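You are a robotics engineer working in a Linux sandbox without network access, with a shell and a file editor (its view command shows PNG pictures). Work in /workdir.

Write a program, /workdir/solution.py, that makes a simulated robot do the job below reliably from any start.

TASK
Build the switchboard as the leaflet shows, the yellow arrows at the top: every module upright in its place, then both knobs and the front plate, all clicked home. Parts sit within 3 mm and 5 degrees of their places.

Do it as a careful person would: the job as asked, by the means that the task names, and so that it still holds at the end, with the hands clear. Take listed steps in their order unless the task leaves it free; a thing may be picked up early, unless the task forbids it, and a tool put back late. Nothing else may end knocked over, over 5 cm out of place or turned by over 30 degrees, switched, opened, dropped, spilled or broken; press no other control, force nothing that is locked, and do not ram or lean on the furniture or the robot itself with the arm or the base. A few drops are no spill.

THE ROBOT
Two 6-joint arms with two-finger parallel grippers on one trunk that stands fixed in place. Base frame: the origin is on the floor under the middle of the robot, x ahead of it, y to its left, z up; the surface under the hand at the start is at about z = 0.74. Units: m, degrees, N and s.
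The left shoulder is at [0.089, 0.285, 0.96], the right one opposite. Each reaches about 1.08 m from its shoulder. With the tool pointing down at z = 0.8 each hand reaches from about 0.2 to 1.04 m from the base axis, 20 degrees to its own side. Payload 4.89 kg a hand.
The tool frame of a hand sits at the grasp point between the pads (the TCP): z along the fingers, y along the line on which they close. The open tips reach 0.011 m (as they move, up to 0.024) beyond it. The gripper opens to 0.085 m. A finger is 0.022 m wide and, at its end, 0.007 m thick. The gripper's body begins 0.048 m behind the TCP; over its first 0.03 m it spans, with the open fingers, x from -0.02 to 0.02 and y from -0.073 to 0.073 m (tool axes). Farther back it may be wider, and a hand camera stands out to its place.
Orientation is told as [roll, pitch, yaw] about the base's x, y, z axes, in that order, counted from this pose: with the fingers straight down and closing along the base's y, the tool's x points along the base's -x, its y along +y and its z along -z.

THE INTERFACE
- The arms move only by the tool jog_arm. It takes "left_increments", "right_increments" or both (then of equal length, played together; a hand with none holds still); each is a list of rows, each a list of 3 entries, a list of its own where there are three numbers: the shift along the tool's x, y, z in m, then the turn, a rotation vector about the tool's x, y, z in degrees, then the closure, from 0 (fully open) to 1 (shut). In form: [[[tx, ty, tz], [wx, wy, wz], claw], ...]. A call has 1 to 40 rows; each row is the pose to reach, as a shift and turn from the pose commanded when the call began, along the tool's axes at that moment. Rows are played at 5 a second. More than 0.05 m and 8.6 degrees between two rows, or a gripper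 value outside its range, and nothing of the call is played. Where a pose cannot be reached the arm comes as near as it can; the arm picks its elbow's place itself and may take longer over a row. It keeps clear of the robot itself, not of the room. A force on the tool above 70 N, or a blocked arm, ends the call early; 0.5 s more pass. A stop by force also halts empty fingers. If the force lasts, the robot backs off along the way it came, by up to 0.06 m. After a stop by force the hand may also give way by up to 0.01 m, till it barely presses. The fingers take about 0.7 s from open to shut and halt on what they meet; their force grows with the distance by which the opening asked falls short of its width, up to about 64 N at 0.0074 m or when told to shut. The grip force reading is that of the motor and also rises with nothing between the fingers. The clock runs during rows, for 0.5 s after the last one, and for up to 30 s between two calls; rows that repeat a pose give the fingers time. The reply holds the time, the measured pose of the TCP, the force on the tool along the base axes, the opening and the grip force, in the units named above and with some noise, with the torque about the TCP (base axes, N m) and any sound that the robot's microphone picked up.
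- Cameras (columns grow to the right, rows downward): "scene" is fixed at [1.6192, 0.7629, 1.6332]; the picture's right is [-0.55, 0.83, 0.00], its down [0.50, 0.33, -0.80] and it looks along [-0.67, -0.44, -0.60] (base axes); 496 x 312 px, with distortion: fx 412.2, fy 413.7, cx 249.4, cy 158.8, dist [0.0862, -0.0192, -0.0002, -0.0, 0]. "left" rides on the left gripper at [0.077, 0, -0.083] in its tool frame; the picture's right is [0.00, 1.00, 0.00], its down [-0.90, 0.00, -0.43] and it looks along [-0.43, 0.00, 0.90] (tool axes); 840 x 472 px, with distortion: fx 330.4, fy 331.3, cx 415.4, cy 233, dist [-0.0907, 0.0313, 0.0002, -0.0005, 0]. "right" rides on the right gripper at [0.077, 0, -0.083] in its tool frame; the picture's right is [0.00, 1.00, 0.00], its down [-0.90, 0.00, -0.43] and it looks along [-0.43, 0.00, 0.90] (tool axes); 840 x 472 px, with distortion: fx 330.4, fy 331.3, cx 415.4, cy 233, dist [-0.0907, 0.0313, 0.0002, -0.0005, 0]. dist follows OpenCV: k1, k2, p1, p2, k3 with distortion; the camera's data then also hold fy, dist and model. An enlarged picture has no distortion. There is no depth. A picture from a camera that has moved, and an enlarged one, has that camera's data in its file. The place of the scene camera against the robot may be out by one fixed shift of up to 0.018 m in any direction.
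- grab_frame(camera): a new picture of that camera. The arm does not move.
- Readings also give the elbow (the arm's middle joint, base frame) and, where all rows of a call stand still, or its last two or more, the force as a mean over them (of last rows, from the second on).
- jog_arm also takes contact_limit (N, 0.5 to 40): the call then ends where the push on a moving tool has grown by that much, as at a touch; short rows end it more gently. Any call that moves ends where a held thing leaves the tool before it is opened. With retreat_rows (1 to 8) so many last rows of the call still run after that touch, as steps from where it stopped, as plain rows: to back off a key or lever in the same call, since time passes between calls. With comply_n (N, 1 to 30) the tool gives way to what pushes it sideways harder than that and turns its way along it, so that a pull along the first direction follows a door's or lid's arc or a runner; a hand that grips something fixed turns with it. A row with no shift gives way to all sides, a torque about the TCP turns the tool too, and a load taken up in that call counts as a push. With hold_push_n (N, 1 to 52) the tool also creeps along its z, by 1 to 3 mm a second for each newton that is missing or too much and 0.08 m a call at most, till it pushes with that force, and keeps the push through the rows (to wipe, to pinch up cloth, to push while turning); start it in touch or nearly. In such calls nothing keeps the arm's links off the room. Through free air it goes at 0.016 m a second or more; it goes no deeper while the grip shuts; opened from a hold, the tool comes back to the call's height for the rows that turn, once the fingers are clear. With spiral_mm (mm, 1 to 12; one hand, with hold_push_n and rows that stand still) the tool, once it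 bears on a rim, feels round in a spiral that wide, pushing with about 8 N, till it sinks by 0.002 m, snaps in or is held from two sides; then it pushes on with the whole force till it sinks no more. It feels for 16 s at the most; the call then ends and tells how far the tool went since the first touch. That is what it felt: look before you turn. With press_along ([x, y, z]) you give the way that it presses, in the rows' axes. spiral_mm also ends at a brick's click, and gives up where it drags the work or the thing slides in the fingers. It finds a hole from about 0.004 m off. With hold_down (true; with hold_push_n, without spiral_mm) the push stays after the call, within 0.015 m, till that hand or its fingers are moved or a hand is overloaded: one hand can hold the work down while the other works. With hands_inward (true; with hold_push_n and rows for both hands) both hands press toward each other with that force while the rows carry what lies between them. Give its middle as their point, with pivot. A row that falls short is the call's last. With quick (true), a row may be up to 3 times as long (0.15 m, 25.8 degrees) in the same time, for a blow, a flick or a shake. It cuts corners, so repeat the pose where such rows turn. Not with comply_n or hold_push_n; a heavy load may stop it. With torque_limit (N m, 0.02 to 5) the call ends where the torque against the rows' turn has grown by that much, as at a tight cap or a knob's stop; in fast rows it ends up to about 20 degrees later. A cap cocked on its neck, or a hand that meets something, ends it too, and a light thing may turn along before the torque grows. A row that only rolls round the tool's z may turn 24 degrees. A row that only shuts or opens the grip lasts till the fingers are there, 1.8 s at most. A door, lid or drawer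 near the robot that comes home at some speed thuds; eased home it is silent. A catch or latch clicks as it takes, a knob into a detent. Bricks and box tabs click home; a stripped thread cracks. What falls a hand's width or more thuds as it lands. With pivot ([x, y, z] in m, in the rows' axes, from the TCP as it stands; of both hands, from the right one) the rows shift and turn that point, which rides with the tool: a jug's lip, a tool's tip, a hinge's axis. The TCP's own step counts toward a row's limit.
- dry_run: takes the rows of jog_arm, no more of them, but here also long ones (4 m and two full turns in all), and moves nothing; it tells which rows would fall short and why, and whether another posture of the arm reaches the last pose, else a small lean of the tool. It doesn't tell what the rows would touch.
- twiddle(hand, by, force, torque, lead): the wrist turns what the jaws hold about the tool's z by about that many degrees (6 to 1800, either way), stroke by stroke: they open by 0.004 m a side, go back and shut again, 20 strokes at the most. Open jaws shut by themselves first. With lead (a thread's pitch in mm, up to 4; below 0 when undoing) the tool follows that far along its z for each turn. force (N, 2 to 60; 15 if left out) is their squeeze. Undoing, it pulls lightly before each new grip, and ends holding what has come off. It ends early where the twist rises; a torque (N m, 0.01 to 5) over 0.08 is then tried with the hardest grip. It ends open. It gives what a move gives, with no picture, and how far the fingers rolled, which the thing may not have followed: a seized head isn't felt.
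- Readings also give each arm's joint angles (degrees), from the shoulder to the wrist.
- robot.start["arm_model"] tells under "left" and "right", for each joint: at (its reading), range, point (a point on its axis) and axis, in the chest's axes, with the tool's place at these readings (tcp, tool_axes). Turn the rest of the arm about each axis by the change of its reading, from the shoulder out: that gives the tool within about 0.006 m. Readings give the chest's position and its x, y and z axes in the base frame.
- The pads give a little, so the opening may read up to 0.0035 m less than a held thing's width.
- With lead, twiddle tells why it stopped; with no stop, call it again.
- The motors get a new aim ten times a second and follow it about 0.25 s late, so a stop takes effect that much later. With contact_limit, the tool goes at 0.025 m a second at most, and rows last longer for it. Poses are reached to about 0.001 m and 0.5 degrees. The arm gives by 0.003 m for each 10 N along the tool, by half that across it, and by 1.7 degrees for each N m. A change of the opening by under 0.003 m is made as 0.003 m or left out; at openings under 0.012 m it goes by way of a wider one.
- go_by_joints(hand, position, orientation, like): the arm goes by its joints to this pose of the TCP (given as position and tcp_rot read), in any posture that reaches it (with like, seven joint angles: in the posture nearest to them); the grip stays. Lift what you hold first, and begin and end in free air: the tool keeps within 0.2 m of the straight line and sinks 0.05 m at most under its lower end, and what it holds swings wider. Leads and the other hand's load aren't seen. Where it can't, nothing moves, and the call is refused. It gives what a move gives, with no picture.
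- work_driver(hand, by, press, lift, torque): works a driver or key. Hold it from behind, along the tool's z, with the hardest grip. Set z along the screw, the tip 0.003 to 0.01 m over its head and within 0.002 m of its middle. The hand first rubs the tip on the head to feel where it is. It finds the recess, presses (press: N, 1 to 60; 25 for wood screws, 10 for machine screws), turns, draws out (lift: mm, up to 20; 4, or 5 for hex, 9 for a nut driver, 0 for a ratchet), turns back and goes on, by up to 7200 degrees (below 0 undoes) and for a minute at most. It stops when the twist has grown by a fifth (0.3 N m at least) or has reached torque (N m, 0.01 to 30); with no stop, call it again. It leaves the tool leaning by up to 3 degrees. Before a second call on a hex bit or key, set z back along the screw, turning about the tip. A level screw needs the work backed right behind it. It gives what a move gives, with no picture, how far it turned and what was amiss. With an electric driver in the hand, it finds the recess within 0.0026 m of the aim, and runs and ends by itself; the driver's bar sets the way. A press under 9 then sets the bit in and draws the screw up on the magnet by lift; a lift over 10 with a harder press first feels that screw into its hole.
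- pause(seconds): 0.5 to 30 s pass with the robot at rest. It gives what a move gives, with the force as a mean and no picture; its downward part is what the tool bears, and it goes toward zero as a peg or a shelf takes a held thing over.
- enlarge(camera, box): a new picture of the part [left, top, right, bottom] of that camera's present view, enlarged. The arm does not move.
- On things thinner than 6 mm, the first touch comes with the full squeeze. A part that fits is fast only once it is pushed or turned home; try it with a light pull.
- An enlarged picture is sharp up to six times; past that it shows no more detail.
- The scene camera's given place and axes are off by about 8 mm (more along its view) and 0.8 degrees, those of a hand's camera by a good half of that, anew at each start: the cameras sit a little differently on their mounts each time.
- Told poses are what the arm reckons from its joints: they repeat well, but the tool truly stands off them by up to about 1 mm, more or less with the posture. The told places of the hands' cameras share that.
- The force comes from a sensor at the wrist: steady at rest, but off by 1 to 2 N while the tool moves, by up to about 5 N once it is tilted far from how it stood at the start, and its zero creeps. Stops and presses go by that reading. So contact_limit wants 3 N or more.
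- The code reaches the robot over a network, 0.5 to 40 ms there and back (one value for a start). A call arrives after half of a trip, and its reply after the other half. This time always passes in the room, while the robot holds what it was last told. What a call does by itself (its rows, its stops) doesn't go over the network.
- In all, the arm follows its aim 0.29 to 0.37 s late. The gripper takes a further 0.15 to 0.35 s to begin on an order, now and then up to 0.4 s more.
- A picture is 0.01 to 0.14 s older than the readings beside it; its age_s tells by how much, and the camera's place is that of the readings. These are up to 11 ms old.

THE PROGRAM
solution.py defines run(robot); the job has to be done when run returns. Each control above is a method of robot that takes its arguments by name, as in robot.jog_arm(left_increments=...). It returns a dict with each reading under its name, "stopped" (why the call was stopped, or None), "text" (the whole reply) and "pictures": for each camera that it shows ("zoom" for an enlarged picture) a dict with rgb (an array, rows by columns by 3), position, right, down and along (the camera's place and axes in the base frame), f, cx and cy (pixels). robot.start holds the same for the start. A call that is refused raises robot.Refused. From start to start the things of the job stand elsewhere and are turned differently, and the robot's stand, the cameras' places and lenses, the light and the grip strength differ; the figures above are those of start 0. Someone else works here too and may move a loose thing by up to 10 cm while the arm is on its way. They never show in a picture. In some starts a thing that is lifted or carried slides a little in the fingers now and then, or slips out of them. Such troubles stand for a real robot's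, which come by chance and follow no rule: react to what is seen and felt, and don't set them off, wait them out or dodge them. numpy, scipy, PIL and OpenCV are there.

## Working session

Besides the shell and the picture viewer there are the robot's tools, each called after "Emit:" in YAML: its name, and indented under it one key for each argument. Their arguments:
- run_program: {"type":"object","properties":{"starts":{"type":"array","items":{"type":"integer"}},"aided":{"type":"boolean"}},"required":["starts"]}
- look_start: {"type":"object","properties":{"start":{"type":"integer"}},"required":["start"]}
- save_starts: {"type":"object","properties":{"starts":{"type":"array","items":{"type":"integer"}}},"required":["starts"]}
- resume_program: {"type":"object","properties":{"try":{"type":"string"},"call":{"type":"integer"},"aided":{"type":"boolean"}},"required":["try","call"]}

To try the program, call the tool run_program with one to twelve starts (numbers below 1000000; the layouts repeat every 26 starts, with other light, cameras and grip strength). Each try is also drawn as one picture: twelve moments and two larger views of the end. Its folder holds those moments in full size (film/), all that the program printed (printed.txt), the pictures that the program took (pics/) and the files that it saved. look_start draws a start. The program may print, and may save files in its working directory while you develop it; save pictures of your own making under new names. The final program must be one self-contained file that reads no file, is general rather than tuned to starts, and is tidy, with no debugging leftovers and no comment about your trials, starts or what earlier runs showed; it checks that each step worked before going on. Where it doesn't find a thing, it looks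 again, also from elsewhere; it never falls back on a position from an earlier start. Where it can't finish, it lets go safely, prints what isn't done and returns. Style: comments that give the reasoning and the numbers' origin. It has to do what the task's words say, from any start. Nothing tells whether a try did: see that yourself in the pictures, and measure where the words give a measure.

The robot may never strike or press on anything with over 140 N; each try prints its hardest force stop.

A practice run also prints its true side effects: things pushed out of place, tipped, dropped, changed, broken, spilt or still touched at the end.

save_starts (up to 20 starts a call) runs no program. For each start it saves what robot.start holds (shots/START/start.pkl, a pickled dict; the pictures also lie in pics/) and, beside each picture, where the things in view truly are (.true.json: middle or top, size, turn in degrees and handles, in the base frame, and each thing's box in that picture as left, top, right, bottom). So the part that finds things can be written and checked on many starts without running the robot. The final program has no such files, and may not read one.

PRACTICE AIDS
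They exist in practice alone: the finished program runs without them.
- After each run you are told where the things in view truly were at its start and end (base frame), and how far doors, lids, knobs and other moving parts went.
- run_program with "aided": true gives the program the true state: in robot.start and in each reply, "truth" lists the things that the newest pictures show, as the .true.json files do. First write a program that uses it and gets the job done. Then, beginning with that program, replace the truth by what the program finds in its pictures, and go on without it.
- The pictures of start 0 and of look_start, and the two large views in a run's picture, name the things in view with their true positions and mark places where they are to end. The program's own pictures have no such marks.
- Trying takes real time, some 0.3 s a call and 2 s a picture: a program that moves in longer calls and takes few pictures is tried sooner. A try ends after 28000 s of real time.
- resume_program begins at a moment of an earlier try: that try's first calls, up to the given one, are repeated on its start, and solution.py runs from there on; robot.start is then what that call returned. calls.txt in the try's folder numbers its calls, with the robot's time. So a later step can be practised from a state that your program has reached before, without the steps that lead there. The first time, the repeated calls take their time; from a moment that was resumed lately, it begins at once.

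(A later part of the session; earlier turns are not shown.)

```bash
cd /workdir && sed -n 800,1100p solution.py
```

```text
# Rooms that the hand keeps out of: the whole box, the plate's stand (between its battens), the leaflet with its prop.
BOX_ROOM_BLOCK = block(-86, 86, -104, 104, 0, BOX_TOP)
BOX_ROOM = Shape([BOX_ROOM_BLOCK])
BOX_FLOOR = Shape([block(-83, 83, -101, 101, 0, 3, "steel")])
STAND_ROOM = Shape([block(-96, 96, -114, 114, 0, BATTENS - 10)])
LEAFLET_ROOM = Shape([(oblong(-212, 212, -3, 190, -4), oblong(-212, 212, 150, 190, 266), None)])


def round_kernel(radius):
    return cv2.getStructuringElement(cv2.MORPH_ELLIPSE, (2 * max(1, int(radius)) + 1,) * 2)


def from_above(view, picture, z):
    """The picture's values on the cells of GRID, as if all that it shows lay at the height z."""
    corners = np.float32([[0, 0], [1, 0], [1, 1], [0, 1]] * view.size)
    cells = (view.on_plane(corners, z)[:, :2] - GRID[0, 0]) / CELL
    warp = cv2.getPerspectiveTransform(corners, np.float32(cells[:, ::-1]))
    return cv2.warpPerspective(np.float32(picture), warp, GRID.shape[1::-1])


class Part:
    """A module, a knob or the plate, with its pose."""

    def __init__(self, kind, T, astray=False):
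        self.kind, self.shape, self.T = kind, SHAPES[kind], T
        self.round, self.flat = kind.endswith("knob"), self.shape is PLATE
        self.astray = astray  # it fell, and doesn't simply rest on the bench
        self.match = self.share = 0.0  # colour evidence for each mm^2, and the share of its edges that were seen

    @property
    def middle(self):
        return apply(self.T, self.shape.middle)

    @property
    def upright(self):
        return self.T[2, 2] > 0.97


RESTS = {(kind, side): shape.resting(down) for kind, shape in SHAPES.items()
         for side, down in {"foot": -UP, "side": X, "end": Y, "face": UP + 0.3 * Y}.items()}
SMALL_RESTS = [(kind, side) for kind, side in RESTS
               if SHAPES[kind] is not PLATE and not (kind.endswith("knob") and side == "end")]


def rested(kind, side, yaw, place):
    """The pose of a part that lies on that side, with its middle over `place` (which has the ground's height)."""
    R, height = RESTS[kind, side]
    return pose(place + height * UP, turn("z", yaw) @ R) @ pose(-SHAPES[kind].middle)


def judge(part, views, others, reaches):
    """Fits a part to pictures. Returns the evidence for it, and notes how well it matches."""
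    free = np.array([1, 1, 2 * MM if part.flat else 0, 0, 0, not (part.round and part.upright)])
    if part.astray:  # one picture can't tell how far off it is, so it may only correct what several have told
        free = np.repeat([0.01, 0.3] if len(views) > 1 else [0.5 * MM, 0.01], 3)
    part.T, part.share = fit(part.shape, part.T, views, others, free, reaches)
    evidence, area = np.sum([likeness(part.shape, part.T, view, others) for view in views], 0)
    part.match = evidence / max(area, 150)
    return evidence + 3 * area * (part.share - 0.65)


def face_right(part, view, others):
    """Of the turns that leave a module's outline the same, keeps the one that its marks bear out."""
    step = 180 if part.shape.high[0] < 15 * MM else 90
    part.T = max((spun(part.T, a) for a in range(0, 360, step)), key=lambda T: likeness(part.shape, T, view, others)[0])


def recognise(view, places, others):
    """The part and pose that best explain the picture, with its middle over one of the places; or None.

    Colours rank every kind, side and turn cheaply, and only the best 16 are fitted. To count, a part needs a quarter
    of the most colour evidence that can be had, and nearly half of its edges: dark ones get lost in its shadow.
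    """
    start, tries = places.mean(0), []
    for kind, side in SMALL_RESTS:
        span = 1 if kind.endswith("knob") and side != "side" else 180 if side == "foot" else 360
        found = []
        for yaw in range(0, span, 15):
            T = rested(kind, side, yaw, start)
            evidence, _ = likeness(SHAPES[kind], T, view, shifts=places - start, count=110)
            found.append((evidence.max(), kind, side, shifted(T, places[evidence.argmax()] - start)))
        tries += sorted(found, key=first, reverse=True)[:3]
    tries.sort(key=first, reverse=True)
    best, best_evidence = None, 0
    for evidence, kind, side, T in tries[:16]:
        if evidence > 0.45 * tries[0][0] > 0:
            part = Part(kind, T)
            judge(part, [view], others, (5, 4, 2.5))
            if not part.round:
                face_right(part, view, others)
            usual = side == "foot" or side == "side" and part.shape.high[0] < PITCH * MM / 2 and not part.round
            evidence = judge(part, [view], others, (2, 1.2, 0.8)) * (1 if usual else 0.85)
            if evidence > best_evidence and part.match > 0.9 and part.share > 0.45:
                best, best_evidence = part, evidence
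    return best


class World:
    """What is known of the bench and the things on it."""

    def __init__(self):
        self.bench = 0.74  # the task's figure, until the fingers have felt it
        self.top = self.bare = np.zeros(GRID.shape[:2], bool)  # the cells of GRID that may be bench, and surely are
        self.box = self.stand = self.leaflet = None
        self.loose, self.fitted = [], []  # a fitted part's pose is in the box's frame

    def board(self):
        """The box with what is fitted in it, in its own frame."""
        return [(BOX, np.eye(4))] + [(part.shape, part.T) for part in self.fitted]

    def surroundings(self, without=None):
        things = [(shape, T) for shape, T in [(STAND_ROOM, self.stand), (LEAFLET_ROOM, self.leaflet)] if T is not None]
        return things + [(part.shape, part.T) for part in self.loose if part is not without]

    def things(self, without=None):
        return self.surroundings(without) + [(shape, self.box @ T) for shape, T in self.board() if self.box is not None]

    def screens(self, point, eye):
        """Whether the leaflet or the box stands between an eye and a point that is outside them."""
        rooms = [(room, apply(inv(T), point[None]), apply(inv(T), eye))
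                 for room, T in [(LEAFLET_ROOM, self.leaflet), (BOX_ROOM, self.box)] if T is not None]
        return any(room.depth(point)[0] > MM and room.hides(point, eye)[0] for room, point, eye in rooms)

    def on_bench(self, points, margin=0.0):
        """Which points may be over the bench; with a margin, which are surely so far inside its edge."""
        top = cv2.erode(self.bare.astype(np.uint8), round_kernel(margin / CELL)) > 0 if margin else self.top
        cells = np.round((points[..., :2] - GRID[0, 0]) / CELL).astype(int)
        cells = np.clip(cells, 0, np.array(GRID.shape[:2]) - 1)
        return top[cells[..., 0], cells[..., 1]]

    def map_bench(self, views):
        """The bench is where wood is seen, with the gaps that things on it leave closed."""
        wood = sum(from_above(view, (view.woodiness > 0.25) & ~view.outline(view.hand, 4), self.bench) for view in views)
        wood = cv2.morphologyEx((wood > 0.5).astype(np.uint8), cv2.MORPH_OPEN, round_kernel(2))
        _, labels, stats, _ = cv2.connectedComponentsWithStats(cv2.dilate(wood, round_kernel(3)))
        wood &= labels == 1 + np.argmax(stats[1:, cv2.CC_STAT_AREA])
        self.top, self.bare = [  # the first closes over the box and the plate, the second only over small parts
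            cv2.erode(cv2.morphologyEx(np.pad(wood, 40), cv2.MORPH_CLOSE, round_kernel(radius / CELL)),
                      round_kernel(2))[40:-40, 40:-40] > 0 for radius in (0.14, 0.04)]

    def search(self, shape, rest, views, known):
        """Finds a large flat thing anywhere on the bench, by its colours first and then by its edges.

        `rest` is its pose over the point of the bench that it stands on, `known` are things that it can't be.
        Returns the share of its edges that were seen, and its pose.
        """
        grounds = [np.where(view.outline(known), 0, ground) for view, ground in zip(views, commonness(views))]
        if shape is BOX:  # it is as grey as the floor, so over the bench all that isn't wood speaks for it
            grounds = [np.where(self.on_bench(view.on_plane(view.pixels(), self.bench)), view.ground, ground)
                       for view, ground in zip(views, grounds)]
        pick, pad = shape.order[:400], int(0.3 / CELL)

        @lru_cache(maxsize=None)
        def pictures(paint):
            return [colour_evidence(view, ..., np.array(paint), rest[2, 2], ground) * ~view.outline(view.hand, 4)
                    for view, ground in zip(views, grounds)]

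        @lru_cache(maxsize=None)
        def layer(paint, height):
            return np.pad(sum(from_above(view, picture, self.bench + height)
                              for view, picture in zip(views, pictures(paint))), pad)

        points = apply(rest, shape.skin[pick])
        layers = [layer(tuple(paint), round(z / CELL) * CELL) for paint, z in zip(shape.paints[pick], points[:, 2])]
        weights = shape.areas[pick] * np.where(shape.marked[pick], 2, 1) / MM ** 2
        near = cv2.dilate(self.top.astype(np.uint8), round_kernel(0.04 / CELL))
        tries = []
        for yaw in range(0, 360, 3):
            evidence = np.zeros(near.shape, np.float32)
            cells = (points @ turn("z", yaw).T / CELL).round().astype(int) + pad
            for (i, j, _), weight, values in zip(cells, weights, layers):
                cv2.scaleAdd(values[i:i + near.shape[0], j:j + near.shape[1]], weight, evidence, evidence)
            _, best, _, (j, i) = cv2.minMaxLoc(evidence, near)
            tries.append((best, pose([*GRID[i, j], self.bench], turn("z", yaw))))
        evidence, T = max(tries, key=first)
        T, share = fit(shape, T @ rest, views, reaches=(8, 5, 3))
        return share * (evidence > 0), T

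    def find_box(self, views):
        share, T = self.search(BOX, np.eye(4), views, [])
        if share < 0.15:  # few edges agree before the camera is tuned; close pictures check the box afterwards
            raise Trouble("the box isn't to be seen")
        self.box = T

    def find_leaflet(self, views):
        share, T = self.search(LEAFLET, LEAFLET_REST, views, [(BOX_ROOM, self.box)])
        if share < 0.15:
            raise Trouble("the leaflet isn't to be seen")
        self.leaflet = T @ inv(LEAFLET_REST)

    def find_plate(self, views):
        """Seeks the plate on its battens, else on the bench, else in any pose."""
        self.loose = [part for part in self.loose if not part.flat]
        for height in (BATTENS, 0):
            share, T = self.search(PLATE, pose(height * MM * UP), views, [(LEAFLET_ROOM, self.leaflet), (BOX_ROOM, self.box)])
            if share > 0.65:
                self.loose.append(Part("front plate", T))
                if height and self.stand is None:
                    self.stand = raised(T, -BATTENS * MM)
                return
        self.find_astray("front plate", views, self.box[:3, 3])

    def find_astray(self, kind, views, spot):
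        """Seeks a part in any pose: on the box, in it, or leaning on something. A small one, within 14 cm of a spot."""
        things, flat = self.things(), SHAPES[kind] is PLATE
        hunt = Hunt(SHAPES[kind], views, things + [(BOX_FLOOR, self.box)], [(LEAFLET_ROOM, self.leaflet)], self.bench)
        # Where its middle may be: from the bench up to the top of the fitted modules.
        places = np.mgrid[-600:601:15, -600:601:15, 35:81:45] if flat else np.mgrid[-140:141:5, -140:141:5, 10:91:5]
        places = places.reshape(3, -1).T * MM + [*spot[:2], self.bench]
        places = places[self.on_bench(places)]
        for shape, T in things:
            places = places[shape.depth(apply(inv(T), places)) > 4 * MM]

        def best_of(poses):
            parts = [Part(kind, T, astray=True) for T in poses]
            reaches = (8, 5) * flat + (4, 3, 2, 1.2, 0.8)
            return max([(judge(part, hunt.views, things, reaches), part) for part in parts], key=first)

        for place in islice(hunt.likely(places), 4):
            rating, part = best_of(hunt.poses(place))
            for _ in range(2):
                rating, part = max((rating, part), best_of(hunt.variants(part.T)), key=first)
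            if rating > 0.2 * part.shape.areas.sum() / MM ** 2 and part.share > 0.6:  # chance likenesses stay below this
                return self.loose.append(part)

    def follow_box(self, view, reaches=(4, 2.5, 1.5, 0.8, 0.6)):
        """Measures the box where it is thought to be, as each push shifts it a little. Returns whether it is there."""
        board, others = Group(self.board()), self.surroundings()
        T, _ = fit(board, self.box, [view], others, FLAT, reaches)
        # A box that was moved along its rows would leave half of the edges in place, so both directions must agree.
        seen, _, _, weights = seen_edges(board, T, view, others, 0.6 * MM)
        shares = [(weights[along] > 0).sum() / max(along.sum(), 20) for along in abs(board.rim_along[seen, :2].T) > 0.9]
        if min(shares) > 0.6:
            self.box = T
        return min(shares) > 0.6

    def blobs(self, view):
        """Patches on the bench, wholly in view, that are neither wood nor a known thing; as places under them."""
        ground = view.on_plane(view.pixels(), self.bench + 15 * MM)
        per_mm = view.f * MM / norm(view.on_plane(view.size / 2, self.bench) - view.eye)
        known = view.outline(self.things() + [(BOX_ROOM, self.box)] + view.hand, int(4 * per_mm))
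        strange = (view.woodiness < 0.01) & self.on_bench(ground) & ~known
        strange &= norm(ground[..., :2] - LEFT_SHOULDER, axis=2) < 1.15  # nothing farther off can be picked up
        strange = cv2.morphologyEx(strange.astype(np.uint8), cv2.MORPH_OPEN, round_kernel(2.5 * per_mm))
        strange = cv2.morphologyEx(strange, cv2.MORPH_CLOSE, round_kernel(3 * per_mm))
        count, labels = cv2.connectedComponents(strange)
        cut = np.concatenate([labels[0], labels[-1], labels[:, 0], labels[:, -1]])
        for k in np.setdiff1d(np.arange(1, count), cut):
            cells = np.unique(np.round(ground[labels == k][::3, :2] / CELL), axis=0)
            if 15 <= len(cells) < 1500:  # the smallest part covers 28 cells
                yield np.column_stack([cells * CELL, np.full(len(cells), self.bench)])

    def in_plain_view(self, part, view, others):
        points = apply(part.T, part.shape.skin[part.shape.order[:60]])
        return view.framed(points, 3).all() and view.clear(points, others).mean() > 0.7

    def admit(self, part, view):
        """Adds a part that was seen well, that takes up no other thing's room and that has bench around it."""
        others = self.things() + [(BOX_ROOM, self.box)]
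        if not part or not self.in_plain_view(part, view, others) or any(
                shape.depth(apply(inv(T), part.middle[None]))[0] < 6 * MM for shape, T in others):
            return False
        own, per_mm = [(part.shape, part.T)], view.f * MM / norm(part.middle - view.eye)
        around = view.outline(own, int(12 * per_mm)) & ~view.outline(own + others + view.hand, int(3 * per_mm))
        wood = (view.woodiness[around] > 0.01).sum() / max(1, around.sum())
        if wood > 0.7:
            self.loose.append(part)
        return wood > 0.7

    def observe(self, view):
        """Brings the list of small loose parts up to date with a picture."""
        for part in list(self.loose):
            others = self.things(without=part)
            if not (part.flat or part.astray) and self.in_plain_view(part, view, others):
                judge(part, [view], others, (4, 3, 2, 1.2, 0.8))
                if part.match < 0.6:
                    self.loose.remove(part)
        tried, more = [], True
        while more:  # parts that touch in the picture make one patch; they are found one after the other
            more = False
            for places in self.blobs(view):
                if not any(np.array_equal(places, t) for t in tried):
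                    tried.append(places)
                    more |= self.admit(recognise(view, places, self.things()), view)

    def confirm(self, part, view):
        """Makes out afresh, in a close picture, what lies where the part is thought to be. Returns it or None."""
        self.loose.remove(part)
        if part.flat or part.astray:
            judge(part, [view], self.things(), (2.5, 1.5, 0.8) if part.astray else (6, 4, 2.5, 1.5, 0.8))
            if part.share < 0.45:
                return None
            self.loose.append(part)
            return part
        places = np.pad(GRID[:5, :5].reshape(-1, 2) - GRID[2, 2], [(0, 0), (0, 1)]) + [*part.middle[:2], self.bench]
        found = recognise(view, places, self.things())
        return found if self.admit(found, view) else None


# ---------------------------------------------------------------- the hand
```

```bash
cd /workdir && sed -n 1100,1500p solution.py
```

```text
# Parts of the hand camera's picture: all above the fingers, and the same with what they hold.
AHEAD, WITH_FINGERS = [160, 0, 670, 288], [135, 50, 695, 365]
SIGHT = turn("y", -12) @ UP  # the middle of AHEAD, in the tool's axes
EYE = np.array([0.077, 0, -0.083])  # the task's figure for the camera's place
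HOME = np.array([0.62, 0.32, 1.0])  # in the middle of the arm's reach
ARM_RADII = np.array([65, 65, 90, 90, 90]) * MM  # around the points of Reach.solve: the wrist, and the bulkier forearm
STAND_OFF = 0.085  # from here the camera sees a part past the fingers
CARRY = 0.075  # a load lifted so far clears the box and all that is fitted in it
SQUEEZE = 6 * MM  # an opening so much under a part's width holds it with about 40 N
# How a part may sit off between the pads: freely in their plane, hardly at all across it.
IN_HAND = np.array([3 * MM, 0.5 * MM, 3 * MM, 0.01, 0.1, 0.02])


def with_tips_at(point, R, gap):
    """The hand's pose that has the lower edge of its fingertips at a point."""
    lean = R[2, 0] if abs(R[2, 0]) > 0.05 else 0
    return pose(point - R @ [-11 * MM * np.sign(lean), 0, tip_reach(gap)], R)


class Hand:
    """The left hand and its camera, moving clear of what is known to be on the bench."""

    def __init__(self, robot, world):
        self.robot, self.world, self.arm, self.reach = robot, world, Arm(robot, "left"), Reach(robot.start)
        self.mount, self.wood = np.eye(4), WOOD
        self.held = None  # a part, with its pose in the tool's frame
        self.attempt = 0  # how often the present step has failed

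    def wrong_side(self, T):
        """After repeated failures the hand is to come from another side each time; by how many degrees T doesn't.

        Steps of the golden angle never lead to the same side twice.
        """
        return abs(wrap(hand_yaw(T) - 137.5 * self.attempt)) if self.attempt > 1 else 0

    def look(self, box=AHEAD):
        reply = self.robot.enlarge(camera="left", box=box)
        self.arm.listen(reply)
        return View(reply["pictures"]["zoom"], self.mount, self.wood, self.arm.pose, self.arm.gap)

    def look_at_load(self):
        """Measures how the load sits in the fingers. Returns the picture, and whether that worked."""
        load, view = self.held, self.look(WITH_FINGERS)

        def measured(slide=(0, 0), tilt=0):
            guess = pose([slide[0] * MM, 0, slide[1] * MM]) @ pose(load.middle, turn("y", tilt)) @ pose(-load.middle)
            T, share = fit(load.shape, view.tool @ guess @ load.T, [view], free=IN_HAND,
                           reaches=(4, 2.5, 1.5, 0.8, 0.5), axes=view.tool[:3, :3])
            # A face that is seen squarely looks much the same when tilted, so a tilt has to explain clearly more.
            return share - angle_between(T, view.tool @ load.T) / 100, share, T

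        best = measured()
        if best[1] < 0.8:  # it may have slid
            best = max([best] + [measured((x, z), tilt) for x in (-6, 0, 6) for z in (-4, 0, 4, 8) for tilt in (-12, 0, 12)],
                       key=first)
        _, share, T = best
        if share > 0.6:
            load.T = inv(view.tool) @ T
        view.hand.append((load.shape, view.tool @ load.T))
        return view, share > 0.6

    def room(self, T, gap, things, load=None, slack=0):
        """The least distance (up to 3 cm) of hand, load and wrist from the things; below 0 if out of reach."""
        if self.reach.margin(T) < -slack:
            return -1.0
        points = hand_points(round(gap / MM))
        if load:
            points = np.vstack([points, apply(load.T, load.shape.rim[::3])])
        points, joints = apply(T, points), self.reach.solve(T)[1]
        arm_low = (joints[:, 2] - ARM_RADII).min()
        least = min(0.03, arm_low - self.world.bench)
        least = min(least, 3 * (points[:, 2].min() - self.world.bench))  # the bench's height is well known
        for shape, place in things:
            corners = apply(place, shape.corners)
            near = points[((points > corners.min(0) - least) & (points < corners.max(0) + least)).all(1)]
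            if len(near):
                least = min(least, shape.depth(apply(inv(place), near)).min())
            if corners[:, 2].max() > arm_low - least:
                least = min(least, (shape.depth(apply(inv(place), joints)) - ARM_RADII).min())
        return least

    def routes(self, T):
        """Ways to a pose, straight or by the middle of the reach, the shortest first.

        A load is carried low and well inside the bench's edge, so that it stays on the bench if it slips.
        """
        start, found = self.arm.aim, []
        hubs = GRID[self.world.on_bench(GRID, 0.13)] if self.held else HOME[None, :2]
        hub = hubs[norm(hubs - HOME[:2], axis=1).argmin()] if len(hubs) else self.world.box[:2, 3]
        for before, after in [(0, 0), (0.05, 0.05), (0.12, 0), (0, 0.12), (0.12, 0.12), (0.2, 0.2)]:
            a, b = raised(start, before), raised(T, after)
            middle = [*hub, max(a[2, 3], b[2, 3])]
            for via in [[]] + [[pose(middle, R[:3, :3])] for R in (a, b, DOWN)]:
                stops = [start, a, *via, b, T]
                length = norm(np.diff(stops, axis=0)[:, :3, 3], axis=1).sum()
                found.append((length + 10 * max(before, after) * bool(self.held), stops))
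        return [stops for _, stops in sorted(found, key=first)]

    def go(self, T, opening=None):
        """Goes to a pose through free air."""
        arm, things = self.arm, self.world.things()

        def room(P):  # a pose was planned before the load was measured, so it may use the joints' last 1.5 degrees
            return self.room(P, max(arm.gap, opening or 0), things, self.held, slack=1.5)

        # It keeps 12 mm off everything, or as far as the way's two ends do.
        need = min(0.012, *[max(0, room(end) - MM) for end in (arm.aim, T)])
        for stops in self.routes(T):
            legs = [arm.line(a, b, spin=self.reach.spin_between(a, b)) for a, b in zip(stops, stops[1:])
                    if not np.allclose(a, b)]
            if all(room(P) >= need for leg in legs for P in leg):
                return self.check(arm.play([P for leg in legs for P in leg + leg[-1:]] + [T], opening))
        raise Trouble("no clear way for the hand")

    def check(self, stopped):
        if stopped:
            raise Trouble(stopped)

    def settle(self, T, within):
        """The arm turns in steps of 0.5 degrees and stops up to 1 mm off; this goes on until the load is near."""
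        arm, point = self.arm, self.held.middle if self.held else np.zeros(3)
        self.check(arm.move(T))
        for _ in range(6):
            off = Rotation.from_matrix(T[:3, :3] @ arm.pose[:3, :3].T).as_rotvec(degrees=True)
            # Only the plate is so long that half a degree matters: 1 mm at its ends.
            steps = np.round(off / [1.2, 1.2, 0.6]) if self.held and self.held.flat else np.zeros(3)
            R = Rotation.from_rotvec(0.5 * steps, degrees=True).as_matrix() @ arm.pose[:3, :3]
            better = pose(apply(T, point) - R @ point, R)
            if not steps.any() and abs(better - arm.pose)[:2, 3].max() < within:
                break
            self.check(arm.move(better, rest=0))

    def viewpoints(self, target, distance, yaws=range(-180, 180, 30), pitches=(0, -15, 15, -30, -45)):
        """Clear poses that have the target in the middle of the picture, the nearest first."""
        things, found = self.world.things(), []
        for yaw in yaws:
            for pitch in pitches:
                R = hand_axes(yaw, pitch)
                T = pose(target - R @ (EYE + distance * SIGHT), R)
                if self.reach.margin(T) > 3:
                    found.append((abs(self.reach.spin_between(self.arm.aim, T)) + 4 * abs(pitch) + 2 * self.wrong_side(T), T))
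        for _, T in sorted(found, key=first):
            if not self.world.screens(target, apply(T, EYE)) and self.room(T, self.arm.gap, things) > 0.02:
                yield T

    def look_at(self, target, distance, count=1, **directions):
        """Pictures of the target from the nearest viewpoints, at least 15 cm apart; fewer where there aren't so many."""
        views = []
        for _ in range(count):
            for T in self.viewpoints(target, distance, **directions):
                if all(norm(apply(T, EYE) - view.eye) > 0.15 for view in views):
                    self.go(T)
                    views.append(self.look())
                    break
        return views

    def over(self, point, gap, yaws):
        """The pose, least tilted and turned, that has the fingertips 6 mm over a point and room around them."""
        things = self.world.things()
        for pitch in (0, -10, 10, -20, 20, -30, 30, -40, 40):
            for yaw in sorted(yaws, key=lambda yaw: abs(wrap(yaw - hand_yaw(self.arm.aim)))):
                T = with_tips_at(point + 6 * MM * UP, hand_axes(yaw, pitch), gap)
                if all(self.room(raised(T, by), gap, things) > 2 * MM for by in (0, 0.05)):
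                    return T
        raise Trouble("no room for the fingertips")

    def lowest(self):
        """The height of the fingertips' lower edge."""
        return apply(self.arm.pose, hand_points(round(self.arm.opening / MM)))[:, 2].min()

    def withdraw(self, T):
        """After a push the arm's aim lies deeper than the hand, so this goes on until the hand is there."""
        for _ in range(3):
            self.arm.move(T)
            if norm(self.arm.pose[:3, 3] - T[:3, 3]) < 3 * MM:
                return
        raise Trouble("the hand doesn't come free")

    def holds(self):
        """Fingers that have reached the opening asked have nothing between them."""
        return self.arm.gap > self.arm.opening + 2 * MM

    def let_go(self, opening):
        for _ in range(3):
            self.arm.play([self.arm.aim], opening)
            if self.arm.gap > opening - 2.5 * MM:
                self.held = None
                return
        raise Trouble("the fingers don't open")

    def push_down(self):
        """Presses with 50 N, more than the 45 N that a push fit may need."""
        self.arm.play([self.arm.aim] * 9, hold_push_n=50, press_along=(-self.arm.aim[2, :3]).tolist())

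    def touch(self, way, limit=4):
        """Feels its way along a shift, with a limit (N) just over the sensor's error. Returns whether it met something."""
        stopped = self.arm.move(shifted(self.arm.aim, way), step=0.004, contact_limit=limit)
        if self.held and not self.holds():
            raise Trouble(f"the {self.held.kind} slipped out")
        return bool(stopped)


# ---------------------------------------------------------------- the job

# The leaflet's board, row by row from the yellow arrows down and from left to right.
ROWS = [["two-way switch", "light switch", "light switch", "light switch", "bell push", "two-way switch"],
        ["fan regulator", "light switch", "light switch", "dimmer"],
        ["five-pin insert", "power switch", "charger", "five-pin insert"]]
KNOBS = [("white knob", "fan regulator"), ("black knob", "dimmer")]
# Position, yaw and pitch of views that together cover what the left hand can reach of the bench.
SURVEY = [(0.50, 0.38, 1.12, 0, 10), (0.50, 0.06, 1.12, 0, 10), (0.70, 0.08, 1.12, 0, 0), (0.78, 0.12, 1.10, 0, -28),
          (0.80, 0.40, 1.10, 0, -25), (0.70, 0.40, 1.12, 0, 0), (0.72, 0.27, 1.10, -70, -35)]
TRIES = 12  # for one step; each begins with a new look, from other sides
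PROUD = 1.0  # mm by which a part that is home stands off what it sits on
# The hand's pose, the width held, the opening to come with, and where the part goes: to a seat or a spot on the bench.
Plan = namedtuple("Plan", "T width opening seat spot")


def leaflet_steps():
    """Each part with the pose that it is to have in the box's frame, in the leaflet's order."""
    steps = []
    for y, row in zip((ROW_PITCH, 0, -ROW_PITCH), ROWS):
        x = -3 * PITCH
        for kind in row:
            width = PITCH * round(2 * SHAPES[kind].high[0] / MM / PITCH)
            steps.append(Part(kind, pose(np.array([x + width / 2, y, BOX_TOP - NECK + PROUD]) * MM)))
            x += width
    dials = {step.kind: step.T for step in steps}
    steps += [Part(knob, raised(dials[dial], (FACE + PROUD) * MM)) for knob, dial in KNOBS]
    return steps + [Part("front plate", pose((BOX_TOP + PROUD) * MM * UP))]


def either_way(values):
    return [sign * value for value in values for sign in ((-1, 1) if value else (1,))]


def awkwardness(T):
    """How far the hand is tilted, in degrees; a tilt that brings the camera down counts for more."""
    return np.degrees(np.arccos(min(1, -T[2, 2]))) * (1.2 if T[2, 0] < 0 else 1)


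def closing_along(way, pitch):
    """The hand's axes with the jaws closing along a direction, and tilted about it."""
    return turn("z", heading(way) - 90) @ turn("x", np.degrees(np.arcsin(way[2]))) @ hand_axes(0, pitch)


def grips(part, bench, pitches, anyhow=False):
    """Hand poses that close on a part, each with the width held and a cost in degrees.

    To be fitted, a module is taken by the ends of its head; only to be moved, also crosswise.
    """
    if part.flat:
        yield from plate_grips(part, pitches, anyhow)
        return
    if part.round:  # lying, it is taken near its top, so that the fingers clear the bench once it stands
        holds = [(turn("z", a) @ X, KNOB_HEIGHT * (0.5 if part.upright else 0.8), 0) for a in range(0, 180, 15)]
    else:
        holds = [(Y, (NECK + FACE) / 2, 0), (X, (NECK + FACE) / 2, 20)][:1 + anyhow]
    for axis, height, cost in holds:
        width = np.ptp(part.shape.corners @ axis)
        for way in (part.T[:3, :3] @ axis, part.T[:3, :3] @ -axis):
            for pitch in pitches if abs(way[2]) < (0.15 if part.round else 0.75) else ():
                R = closing_along(way, pitch)
                tips = apply(part.T, height * MM * UP) + 2.5 * MM * R[:, 2]
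                tips[2] = max(tips[2], bench + (2 + 11 * abs(R[2, 0])) * MM)  # the pad's lower corner clears the bench
                yield pose(tips - tip_reach(width) * R[:, 2], R), width, cost


def pinches(part, seed):
    """For a part that is hemmed in: grips drawn at random, on whatever faces, edges or corners the pads can reach."""
    shape, random = part.shape, np.random.default_rng(seed)
    skin, normals = apply(part.T, np.vstack([shape.skin, shape.rim])), shape.normals @ part.T[:3, :3].T
    for _ in range(6000):
        way = random.choice(normals) if random.random() < 0.5 else turn("z", random.uniform(0, 360)) @ X
        R = closing_along(way * random.choice([-0.999, 0.999]), random.normal(0, 20))
        tips = random.choice(skin) + R @ [random.normal(0, 4 * MM), 0, 2.5 * MM]
        x, y, z = (local := (skin - tips) @ R).T
        between, beside = (abs(x) < 10 * MM) & (z < -MM), (abs(x) < 14 * MM) & (z < 3 * MM)
        if R[2, 2] > -0.65 or between.sum() < 20 or z.min() < -35 * MM:  # farther back, the fingers' links would meet it
            continue
        ends = y[between].min(), y[between].max()
        pads = [local[between & (abs(y - end) < 0.7 * MM)][:, ::2] for end in ends]
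        # It holds the better, the more squarely the two touched patches face each other and the less it widens beside them.
        skew, widening = cdist(*pads).min() / np.ptp(ends), np.ptp(y[beside]) - np.ptp(ends)
        if skew < 0.6 and widening < 4 * MM:
            T = pose(tips + R @ [0, np.mean(ends), -tip_reach(np.ptp(ends))], R)
            yield T, np.ptp(ends), 150 * skew + 15 * widening / MM + 60 / min(map(len, pads)) ** 0.5


def plate_grips(part, pitches, anyhow):
    """The plate is held by a divider; only to be moved, as near to its middle as the arm reaches.

    The pads need 4 mm of its 8, and the arm may stop 1.5 mm high. To be fitted it is held no deeper than that, as
    the fingertips will meet the modules' rockers; fallen, it is held higher still, as it may lie on them.
    """
    height = 3.5 if part.astray else 1.5 if anyhow else 2.4  # of the fingertips over its underside
    for offset in either_way((0, 12, 24, 36, 48)) if anyhow else [0]:
        for pitch, y, yaw in product(pitches, (-ROW_PITCH / 2, ROW_PITCH / 2), (0, 180)):
            point = apply(part.T, np.array([offset, y, height]) * MM)
            T = with_tips_at(point, part.T[:3, :3] @ hand_axes(yaw, pitch), DIVIDER * MM)
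            yield T, DIVIDER * MM, 2 * abs(offset)


def press_spots(part):
    """Where to press a part that is in its place (in the box's frame), each with the fingers' opening."""
    if part.flat:  # the middles of its dividers, then nearer to their ends
        spots = [([x, y * ROW_PITCH / 2, PLATE_THICK], 0) for x in (0, -50, 50) for y in (-1, 1)]
    elif part.round:
        spots = [([0, 0, KNOB_HEIGHT], 0)]
    else:  # the head's two ends, clear of rocker and shaft
        spots = [([0, 0, FACE], LENGTH - 5)]
    return [(apply(part.T, MM * np.array(point)), gap * MM) for point, gap in spots]


class Job:
    """Plans and carries out the steps, and checks each."""

    def __init__(self, robot):
        self.robot, self.world = robot, World()
        self.hand = Hand(robot, self.world)
        self.arm = self.hand.arm
        self.to_do, self.is_set_up = leaflet_steps(), False
        self.clicks_before = 0  # the count of clicks when the last step was done

    # ---- finding things

    def survey(self):
        views = []
        for *position, yaw, pitch in SURVEY:
            self.hand.go(pose(position, hand_axes(yaw, pitch)))
            views.append(self.hand.look())
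        return views

    def take_stock(self, views):
        """Finds the leaflet, the plate and the small parts afresh. The last view is too flat for small things."""
        self.world.find_leaflet(views)
        if not any(part.flat for part in self.world.fitted):
            self.world.find_plate(views)
        for view in views[:-1]:
            self.world.observe(view)
        self.review()

    def balance(self):
        """For each kind, how many more parts are known to lie about than are still needed."""
        counts = Counter(part.kind for part in self.world.loose)
        counts.subtract(step.kind for step in self.to_do if step not in self.world.fitted)
        return counts

    def missing(self):
        return list(-self.balance())

    def review(self):
        """A kind that is there too often shows that some part was mistaken, so each of that kind gets a close look."""
        for part in list(self.world.loose):
            if self.balance()[part.kind] > 0 and not part.astray:
                for view in self.hand.look_at(part.middle, 0.24):
                    self.world.confirm(part, view)

    def set_up(self):
        """Parks the right arm, finds the box, tunes the camera on it, and finds the parts."""
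        world, hand, arm = self.world, self.hand, self.arm
        right = Arm(self.robot, "right")
        right.move(pose([*right.aim[:2, 3], 1.13], DOWN), rest=0)
        right.move(pose([0.33, -0.48, 1.15], DOWN))
        arm.move(pose([*arm.aim[:2, 3], 1.12], DOWN))
        views = self.survey()
        hand.wood = np.median([view.wood for view in views], 0)
        world.map_bench(views)
        world.find_box(views)
        world.find_leaflet(views)
        close = []  # pictures from all round tell the camera's error apart from the box's place
        for yaw, pitches in [(-130, (-15, 0)), (-60, (0, -15)), (10, (-30, -15)), (80, (-20, 0)), (150, (0, -15))]:
            close += hand.look_at(self.box_top(), 0.27, yaws=(yaw - 20, yaw, yaw + 20), pitches=pitches)
        world.box, _ = fit(BOX, world.box, close + views, world.surroundings(), FLAT + [0, 0, 2 * MM, 0, 0, 0],
                           (12, 9, 6, 4, 2.5, 1.5), mount=MOUNT_PLAY)
        # Pictures tell heights least well, so the fingertips feel the top of one of the box's bars.
        T = hand.over(apply(world.box, np.array([0, ROW_PITCH / 2, BOX_TOP + 2]) * MM), 0, self.along_rows())
        hand.go(raised(T, 0.05), 0)
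        hand.check(arm.move(T))
        if not hand.touch(-0.016 * UP):
            raise Trouble("the box isn't where it was seen")
        world.bench = world.box[2, 3] = hand.lowest() - BOX_TOP * MM
        hand.withdraw(raised(T, 0.06))
        world.box, share = fit(BOX, world.box, close + views, world.surroundings(), reaches=(2, 1.2, 0.8), mount=MOUNT_PLAY)
        if share < 0.6 or len(close) < 3:
            raise Trouble("the pictures of the box don't agree")
        hand.mount = inv(close[0].told) @ close[0].camera
        # Its edges are the same both ways round; the yellow label with the arrows tells which end is the top.
        world.box = max([world.box, spun(world.box, 180)], key=lambda T: sum(likeness(BOX, T, view)[0] for view in close))
        self.take_stock(views)
        self.is_set_up = True

    def box_top(self):
        return apply(self.world.box, BOX_TOP * MM * UP)

    def along_rows(self):
        """The hand's yaws at which its jaws close across the box's rows."""
        return [heading(self.world.box[:, 0]) + a for a in (0, 180)]

    def look_at_box(self):
```

```bash
cd /workdir && sed -n 1500,1930p solution.py
```

```text
    def look_at_box(self):
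        """A picture of the box, which is measured in it; None if it isn't there."""
        for view in self.hand.look_at(self.box_top(), 0.27):
            if self.world.follow_box(view, (6, 4, 2.5, 1.5, 0.8)):
                return view
        return None

    def search_near(self, spot):
        """Looks for missing parts from several sides of a spot."""
        views = self.hand.look_at(spot, 0.31, count=4)
        for view in views:
            self.world.observe(view)
        self.review()
        for kind in self.missing() if len(views) > 1 else ():
            if SHAPES[kind] is not PLATE:  # that is too large for such close pictures
                self.world.find_astray(kind, views, spot)

    # ---- taking and putting down

    def can_take(self, part, T, width):
        """The opening with which the hand can come to a grip along its own axis, or None."""
        things, need = self.world.things(without=part), MM if part.astray else 2.5 * MM
        if min(self.hand.reach.margin(P) for P in (T, raised(T, CARRY))) < 3:
            return None
        for opening in (width + 12 * MM, width + 7 * MM):
            if all(self.hand.room(backed(T, by), opening, things) > need + by / 10 for by in (0, 0.02, 0.045, STAND_OFF)):
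                return opening
        return None

    def approach(self, part, step):
        """Brings the hand in front of a part, planning anew after each close look. Returns the part and the plan."""
        world, hand, arm, kind = self.world, self.hand, self.arm, part.kind
        hidden = False  # from where the hand comes; then the picture from elsewhere has to do
        for looks in range(4):
            plan = self.plan(part, step)
            if plan:
                before = backed(plan.T, STAND_OFF)
                if looks and norm(before[:3, 3] - arm.aim[:3, 3]) < 0.025 and angle_between(before, arm.aim) < 16:
                    return part, plan
                hand.go(before, plan.opening)
                if looks > (0 if part.astray or hidden else 2):
                    return part, plan
                view = hand.look()
                hidden = not (part.flat or part.astray or world.in_plain_view(part, view, world.things(without=part)))
                views = hand.look_at(part.middle, 0.22) if hidden else [view]
            else:  # from afar it may have been seen wrongly
                views = [] if looks else hand.look_at(part.middle, 0.33 if part.flat else 0.22)
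            if not views:
                break
            part = world.confirm(part, views[0])
            world.observe(views[0])
            if part is None or part.kind != kind:
                raise Trouble(f"the {kind} isn't where it was")
        raise Trouble(f"no way to take the {kind}")

    def take(self, part, plan):
        """Closes on a part, checks its width, and lifts it."""
        world, hand, arm = self.world, self.hand, self.arm
        T, width, opening, before = plan.T, plan.width, plan.opening, backed(plan.T, STAND_OFF)
        hand.check(arm.move(backed(T, 0.035), opening))
        if arm.move(T, step=0.005, contact_limit=5):
            hand.withdraw(before)
            raise Trouble(f"the fingers met something on the way to the {part.kind}")
        # The plate's weight pries at the grip, and a pinched part may turn and get narrower: both take the hardest grip.
        pinch = plan.seat is None and plan.spot is None
        arm.play([T], 0 if part.flat or pinch else width - SQUEEZE)
        # The pads give, so the opening may read up to 3.5 mm under the width.
        if not (12 * MM if pinch else width - 4.5 * MM) < arm.gap < width + 1.5 * MM:
            hand.let_go(opening)
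            hand.withdraw(before)
            raise Trouble(f"the fingers didn't close on the {part.kind}")
        world.loose.remove(part)
        centred_at = (inv(T) @ part.T)[1, 3]  # the jaws have pushed it there
        part.T, part.astray = inv(arm.pose) @ part.T, False
        part.T[1, 3] = centred_at
        hand.held = part
        height = apply(arm.pose @ part.T, part.shape.corners)[:, 2].min() - world.bench
        hand.check(arm.move(raised(arm.aim, CARRY if part.flat else max(0.035, CARRY - height)), rest=0))

    def turn_needed(self, A, B):
        return abs(self.hand.reach.spin_between(A, B))

    def effort(self, T):
        """A cost, in degrees of tilt, for turning the wrist far and for working near a joint's limit."""
        near_limit = max(0, 15 - self.hand.reach.margin(raised(T, CARRY)))
        return self.turn_needed(self.arm.aim, T) / 40 + near_limit + self.hand.wrong_side(T) / 8

    def grip_for_seat(self, part, step):
        """A nearly upright grip with which the hand also has room at the part's seat, and that seat."""
        if not part.upright:
            return None
        world, things = self.world, self.world.things(without=part)
        spins = range(0, 360, 30) if part.round else (0, 180) if part.flat else [0]
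        lowest = 0.014 if part.flat else 0.002  # the fingers get no deeper than the modules' rockers
        options = grips(part, world.bench, [0] if part.flat else either_way((0, 10, 20)))
        for T, width, _ in sorted(options, key=lambda grip: awkwardness(grip[0]) + self.effort(grip[0])):
            opening = self.can_take(part, T, width)
            ends = [(world.box @ spun(step.T, spin) @ inv(part.T) @ T, spin) for spin in spins if opening]
            for there, spin in sorted(ends, key=lambda end: self.turn_needed(T, end[0])):
                if all(self.hand.room(raised(there, by), width + 7 * MM, things) > 2 * MM for by in (lowest, 0.04, CARRY)):
                    return Plan(T, width, opening, spun(step.T, spin), None)
        return None

    def free_places(self, part, near):
        """Places within easy reach, the nearest first, whose surroundings leave the part some room."""
        world, half = self.world, min(part.shape.high[:2]) + (0.03 if part.flat else 0.04)
        places = np.vstack([near[:2], GRID[::8, ::8].reshape(-1, 2)])
        places = np.column_stack([places, np.full(len(places), world.bench + 0.01)])
        out = norm(places[:, :2] - LEFT_SHOULDER, axis=1)
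        places = places[world.on_bench(places, half) & (out > 0.35) & (out < 0.75)]
        for shape, T in world.things(without=part) + [(BOX_ROOM, world.box)]:
            places = places[shape.depth(apply(inv(T), places)) > half]
        return sorted(places - 0.01 * UP, key=lambda place: norm(place - near))

    def can_leave(self, part, S, T, width):
        """Whether the part has room in the pose S on the bench, and the hand, at T, room to come and go."""
        things, rim = self.world.things(without=part), apply(S, part.shape.rim[::4])
        return (all(self.hand.room(P, width + 12 * MM, things) > 4 * MM
                    for P in (T, raised(T, CARRY), backed(T, 0.04), backed(T, STAND_OFF)))
                and all(shape.depth(apply(inv(place), rim)).min() > 0.02 for shape, place in things)
                and self.world.on_bench(rim, 0.02).all())

    def handholds(self, part, sides):
        """Grips that can be taken and that can set the part down on one of these sides; with that resting pose.

        To turn a part by a right angle, it is taken with the hand tilted one way and set down with it tilted the other.
        """
        rests = [spun(rested(part.kind, side, 0, np.zeros(3)), spin) for side in sides
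                 for spin in ([0] if side == "foot" else range(0, 360, 15 if part.round else 180))]
        options = []
        for T, width, cost in grips(part, self.world.bench, range(-60, 61, 6), anyhow=True):
            for rest in rests if self.hand.reach.margin(T) > 0 else ():
                there = rest @ inv(part.T) @ T
                if (abs(there[2, 1]) < (0.14 if part.round else 0.06) and there[2, 2] < -0.45  # jaws level, fingers down
                        and apply(there, hand_points(round(width / MM) + 12))[:, 2].min() > 1.4 * MM):
                    options.append((cost + max(awkwardness(T), awkwardness(there)) + self.effort(T), T, width, rest))
                    break
        for _, T, width, rest in sorted(options, key=first):
            opening = self.can_take(part, T, width)
            if opening:
                yield T, width, opening, rest

    def grip_to_ready(self, part, step):
        """A grip, and a pose on the bench from which the part can go to its seat, or else at least be stood up."""
        places = self.free_places(part, part.middle)
        for sides in (["foot"], ["side", "end"])[:2 - part.flat]:
            for T, width, opening, rest in islice(self.handholds(part, sides), 6):
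                hand = inv(part.T) @ T
                for place in places[:30]:
                    ends = [pose(place, turn("z", yaw)) @ rest for yaw in range(0, 360, 30)]
                    for S in sorted(ends, key=lambda S: self.turn_needed(T, S @ hand)):
                        if self.can_leave(part, S, S @ hand, width):
                            now, part.T, part.astray = (part.T, part.astray), S, False
                            ready = self.grip_for_seat(part, step) if part.upright else any(self.handholds(part, ["foot"]))
                            part.T, part.astray = now
                            if ready:
                                return Plan(T, width, opening, None, S)
        return None

    def grip_anyhow(self, part, step):
        """Any grip that can lift a small part out of where it is."""
        options = [] if part.flat else pinches(part, self.hand.attempt)
        for T, width, _ in sorted(options, key=lambda grip: grip[2] + awkwardness(grip[0]) / 2 + self.effort(grip[0])):
            opening = self.can_take(part, T, width)
            if opening:
                return Plan(T, width, opening, None, None)
        return None

    def plan(self, part, step):
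        """The most direct way to take a part; where that has failed with a fallen part, every other try is a pinch."""
        ways = [self.grip_for_seat, self.grip_to_ready, self.grip_anyhow]
        if part.astray and self.hand.attempt > 1 and self.hand.attempt % 2:
            ways.reverse()
        return next(filter(None, (way(part, step) for way in ways)), None)

    def put_down(self, S, slack=6 * MM):
        """Sets the load on the bench in the pose S; `slack` is how much sooner than thought it may touch."""
        hand, arm, load = self.hand, self.arm, self.hand.held
        hand.go(raised(S @ inv(load.T), CARRY))
        hand.look_at_load()
        T = S @ inv(load.T)
        hand.check(arm.move(raised(T, 0.045), rest=0))
        hand.touch(-0.05 * UP)
        if arm.pose[2, 3] > T[2, 3] + slack:
            raise Trouble(f"something is in the way of the {load.kind}")
        hand.let_go(arm.gap + 12 * MM)
        load.T = S
        self.world.loose.append(load)
        hand.withdraw(backed(arm.aim, STAND_OFF))

    def set_aside(self):
        """Puts the load down as it hangs, on the side away from the box, which may have been moved."""
        world, hand, load, now = self.world, self.hand, self.hand.held, self.arm.pose @ self.hand.held.T
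        lowest = min(apply(now, load.shape.corners)[:, 2].min(), hand.lowest() - 2 * MM)
        under = np.array([*apply(now, load.shape.middle)[:2], lowest])
        for place, yaw in product(self.free_places(load, HOME - [0.12, 0.1, 0]), either_way((0, 60, 120, 180))):
            S = pose(place, turn("z", yaw)) @ shifted(now, -under)
            if self.can_leave(load, S, S @ inv(load.T), self.arm.gap):
                self.put_down(S, 0.025)
                if not load.flat:  # it may have toppled
                    world.loose.remove(load)
                    for view in hand.look_at(place, 0.27):
                        world.observe(view)
                return
        raise Trouble(f"no place to put the {load.kind}")

    def fetch(self, step):
        """Takes a part for the step, first standing it up or moving it if need be. Returns its seat."""
        for _ in range(5):
            parts = [part for part in self.world.loose if part.kind == step.kind]
            parts = [part for part in parts if part.astray] or sorted(parts, key=lambda part: -part.T[2, 2])
            if not parts:
                raise Trouble(f"no {step.kind} is to be seen")
            easy = (part for way in (self.grip_for_seat, self.grip_to_ready) for part in parts if way(part, step))
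            part, plan = self.approach(next(easy, parts[0]) if parts[1:] else parts[0], step)
            self.take(part, plan)
            if plan.seat is not None:
                return plan.seat
            if plan.spot is not None:
                self.put_down(plan.spot)
            else:
                self.set_aside()
        raise Trouble(f"the {step.kind} won't stand ready")

    def draw_box(self, step):
        """Slides the box 4 cm toward the arm, if a hand that is tilted by 10 degrees at most can't reach the seat."""
        world, hand, arm = self.world, self.hand, self.arm
        seated = Part(step.kind, world.box @ step.T)
        if any(hand.reach.margin(raised(T, CARRY)) > 0 for T, _, _ in grips(seated, world.bench, (0, -10, 10))):
            return
        if not self.look_at_box():
            raise Trouble("the box isn't where it was")
        inward, walls = heading(hand.reach.base - world.box[:3, 3]), lattice(BOX_ROOM_BLOCK, 8)
        ways = [0.04 * turn("z", inward + a) @ X for a in either_way((0, 20, 40, 60))]
        ways = [way for way in ways if all(shape.depth(apply(inv(T) @ shifted(world.box, way), walls)).min() > 4 * MM
                                           for shape, T in world.surroundings())]
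        # It is held by one of its bars or by the head of a fitted module, as near to its middle as can be.
        holds = [(np.array([x * PITCH, y * ROW_PITCH, BOX_TOP - 5]) * MM, BOX_BAR) for x in (-2, 0, 2) for y in (-0.5, 0.5)]
        holds += [(apply(part.T, (NECK + 3) * MM * UP), LENGTH) for part in world.fitted if not part.round]
        holds.sort(key=lambda hold: norm(hold[0][:2]))
        yaws = sorted(self.along_rows(), key=lambda yaw: abs(wrap(yaw - hand_yaw(arm.aim))))
        for way, pitch, (point, width), yaw in product(ways[:1], either_way((0, 15, 30)), holds, yaws):
            T = with_tips_at(apply(world.box, point), hand_axes(yaw, pitch), width * MM)
            opening = self.can_take(seated, T, width * MM)
            if opening and hand.room(shifted(T, way), opening, world.surroundings()) > 4 * MM:
                hand.go(backed(T, 0.04), opening)
                if not arm.move(T, step=0.005, contact_limit=5):
                    arm.play([T], width * MM - SQUEEZE)
                    arm.move(shifted(T, way), step=0.005, contact_limit=15)
                    world.box = shifted(world.box, (arm.pose - T)[:3, 3] * [1, 1, 0])
                    hand.let_go(opening)
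                hand.withdraw(backed(arm.aim, 0.06))
                if not self.look_at_box():
                    raise Trouble("the box didn't come along")
                return

    # ---- fitting

    def lower_onto(self, seat):
        """Measures load and board in one picture, and lowers the load until it touches.

        Returns the hand's pose for the seat.
        """
        world, hand, load = self.world, self.hand, self.hand.held
        # The heights over its seat at which it just clears the knobs and modules, the shaft, or the modules' heads.
        clear = [0.032, 0.016] if load.flat else [0.016] if load.round else [0.038]
        for height in clear:
            hand.go(raised(world.box @ seat @ inv(load.T), height + (0.004 if height < clear[0] else 0.015)))
            view, seen = hand.look_at_load()
            if not seen:
                raise Trouble(f"the {load.kind} doesn't sit as it was taken")
            if not world.follow_box(view):
                raise Trouble("the box isn't where it was")
        T = world.box @ seat @ inv(load.T)
        hand.settle(raised(T, clear[-1]), (0.4 if load.flat or load.round else 0.8) * MM)
        hand.touch(-(clear[-1] + 0.003) * UP, 5)
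        return T

    def insert(self, step):
        """Brings a module into its slot or a knob onto its shaft, and pushes it with the hardest grip."""
        hand, arm = self.hand, self.arm
        self.draw_box(step)
        seat = self.fetch(step)
        for _ in range(3):
            T = self.lower_onto(seat)
            if arm.pose[2, 3] < T[2, 3] + (8 if step.round else 12) * MM:  # on the rim it would stand at 11 or 21 mm
                break
            hand.withdraw(raised(arm.aim, 0.03))
        else:
            raise Trouble(f"the {step.kind} doesn't go in")
        arm.play([arm.aim], 0)
        hand.push_down()
        hand.let_go(2 * step.shape.high[1] + 7 * MM)
        self.world.fitted.append(step)
        hand.withdraw(raised(T, 0.05))

    def lay_plate(self, step):
        """Sets the plate's windows over the modules; from there it sinks by its own weight."""
        world, hand = self.world, self.hand
        T = self.lower_onto(self.fetch(step))
        plate = hand.held
        hand.let_go((DIVIDER + 7) * MM)
        hand.withdraw(raised(T, 0.06))
        plate.T, plate.astray = world.box @ raised(step.T, 4 * MM), True
        judge(plate, hand.look_at(self.box_top(), 0.27, count=2), world.things(), (5, 3, 2, 1.2, 0.8))
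        heights = apply(inv(world.box @ step.T) @ plate.T, centred(0.19, 0.23, 0))[:, 2]
        if plate.share < 0.55 or heights.max() > 6 * MM:  # on a module's head it would stand at 10 mm
            raise Trouble("the plate hasn't sunk")
        world.fitted.append(step)

    def sits_in(self, part, step):
        """Whether a part has only to be pressed down to be home."""
        off = inv(self.world.box @ step.T) @ part.T
        corners = step.shape.corners
        moved = apply(off if not step.round else spun(off, -heading(off[:, 0])), corners) - corners
        return abs(moved[:, :2]).max() < 2 * MM and abs(moved[:, 2]).max() < 6 * MM

    def press(self, point, gap):
        """Presses with the fingertips on a point given in the box's frame."""
        hand = self.hand
        if not self.look_at_box():
            raise Trouble("the box isn't where it was")
        T = raised(hand.over(apply(self.world.box, point), gap, self.along_rows()), 0.01)
        hand.go(raised(T, 0.03), gap)
        hand.settle(T, 0.5 * MM)
        if not hand.touch(-0.02 * UP):
            raise Trouble("there is nothing to press")
        hand.push_down()
        hand.withdraw(raised(T, 0.03))

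    def do(self, step):
        """Fits a part, and presses it until it is heard to click home."""
        for part in self.world.loose:
            if part.kind == step.kind and self.sits_in(part, step):  # it fell into its place
                self.world.loose.remove(part)
                self.world.fitted.append(step)
                break
        if step not in self.world.fitted:
            (self.lay_plate if step.flat else self.insert)(step)
        # While a click is missing it is pressed, twice if need be; then the earlier parts, as one may have popped loose.
        spots = [spot for part in [step, *reversed(self.world.fitted)] for spot in press_spots(part)]
        for k, (point, gap) in enumerate(spots):
            if self.arm.clicks <= self.clicks_before or step.flat and k < 2:  # the plate gets both dividers pressed
                self.press(point, gap)
        if self.arm.clicks <= self.clicks_before:
            self.world.fitted.remove(step)
            raise Trouble(f"the {step.kind} doesn't click home")
        self.clicks_before = self.arm.clicks

    # ---- mishaps

    def free_hand(self):
        """Lifts the hand clear, and sets down what it still holds. Returns the spot on the bench that it was over."""
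        hand, arm = self.hand, self.arm
        arm.play([arm.aim])
        if not hand.holds():
            hand.held = None
        spot = np.array([*arm.pose[:2, 3], self.world.bench + 0.02])
        hand.withdraw(raised(arm.aim, np.clip(self.world.bench + 0.14 - arm.aim[2, 3], 0, CARRY)))
        if hand.held:
            self.set_aside()
        return spot

    def recover(self, thorough):
        """Frees the hand, and looks at what has changed: nearby first, then, if need be, everywhere."""
        world, hand = self.world, self.hand
        spot = self.free_hand()
        if not self.is_set_up:
            return
        near, box_seen = hand.look_at(spot, 0.33), self.look_at_box()
        world.loose = [part for part in world.loose if not part.astray]
        if box_seen:
            for view in near:
                world.observe(view)
            if self.missing():
                self.search_near(spot)
        if thorough or self.missing() or not box_seen:
            views = self.survey()
            if not box_seen and "front plate" in self.missing():  # it may have fallen onto the box and hide it
                world.find_plate(views)
                box_seen = self.look_at_box()
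            if not box_seen:
                world.find_box(views)
                if not self.look_at_box():
                    raise Trouble("the box isn't to be seen well")
            self.take_stock(views)
            for place in (world.box, world.stand):
                if self.missing() and place is not None:
                    self.search_near(apply(place, 0.03 * UP))

    def persist(self, action, *arguments):
        """Repeats an action until it goes without trouble."""
        for attempt in range(TRIES):
            self.hand.attempt = attempt
            try:
                if attempt:
                    self.recover(thorough=attempt % 4 == 0)
                return action(*arguments)
            except Trouble as trouble:
                print(f"Trouble: {trouble}")
        raise Trouble("too many tries")

    def build(self):
        self.persist(self.set_up)
        while self.to_do:
            self.persist(self.do, self.to_do[0])
            self.to_do.pop(0)

    def leave(self):
        """Ends with the hand empty and clear of everything."""
        hand, arm = self.hand, self.arm
        with suppress(Trouble):
            self.free_hand()
        with suppress(Trouble):
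            if hand.held:  # no proper place was found for it, so it is lowered onto whatever is below
                arm.move(raised(arm.aim, self.world.bench - hand.lowest()), step=0.004, contact_limit=4)
                hand.let_go(arm.gap + 12 * MM)
                hand.withdraw(raised(arm.aim, CARRY))
        with suppress(Trouble):
            hand.go(pose(HOME, DOWN))


def run(robot):
    job = Job(robot)
    try:
        job.build()
        print("The switchboard is built.")
    except Exception as error:  # whatever it was, the hand mustn't be left holding or pressing something
        print(f"Not done ({error}):", ", ".join(step.kind for step in job.to_do))
    job.leave()
```

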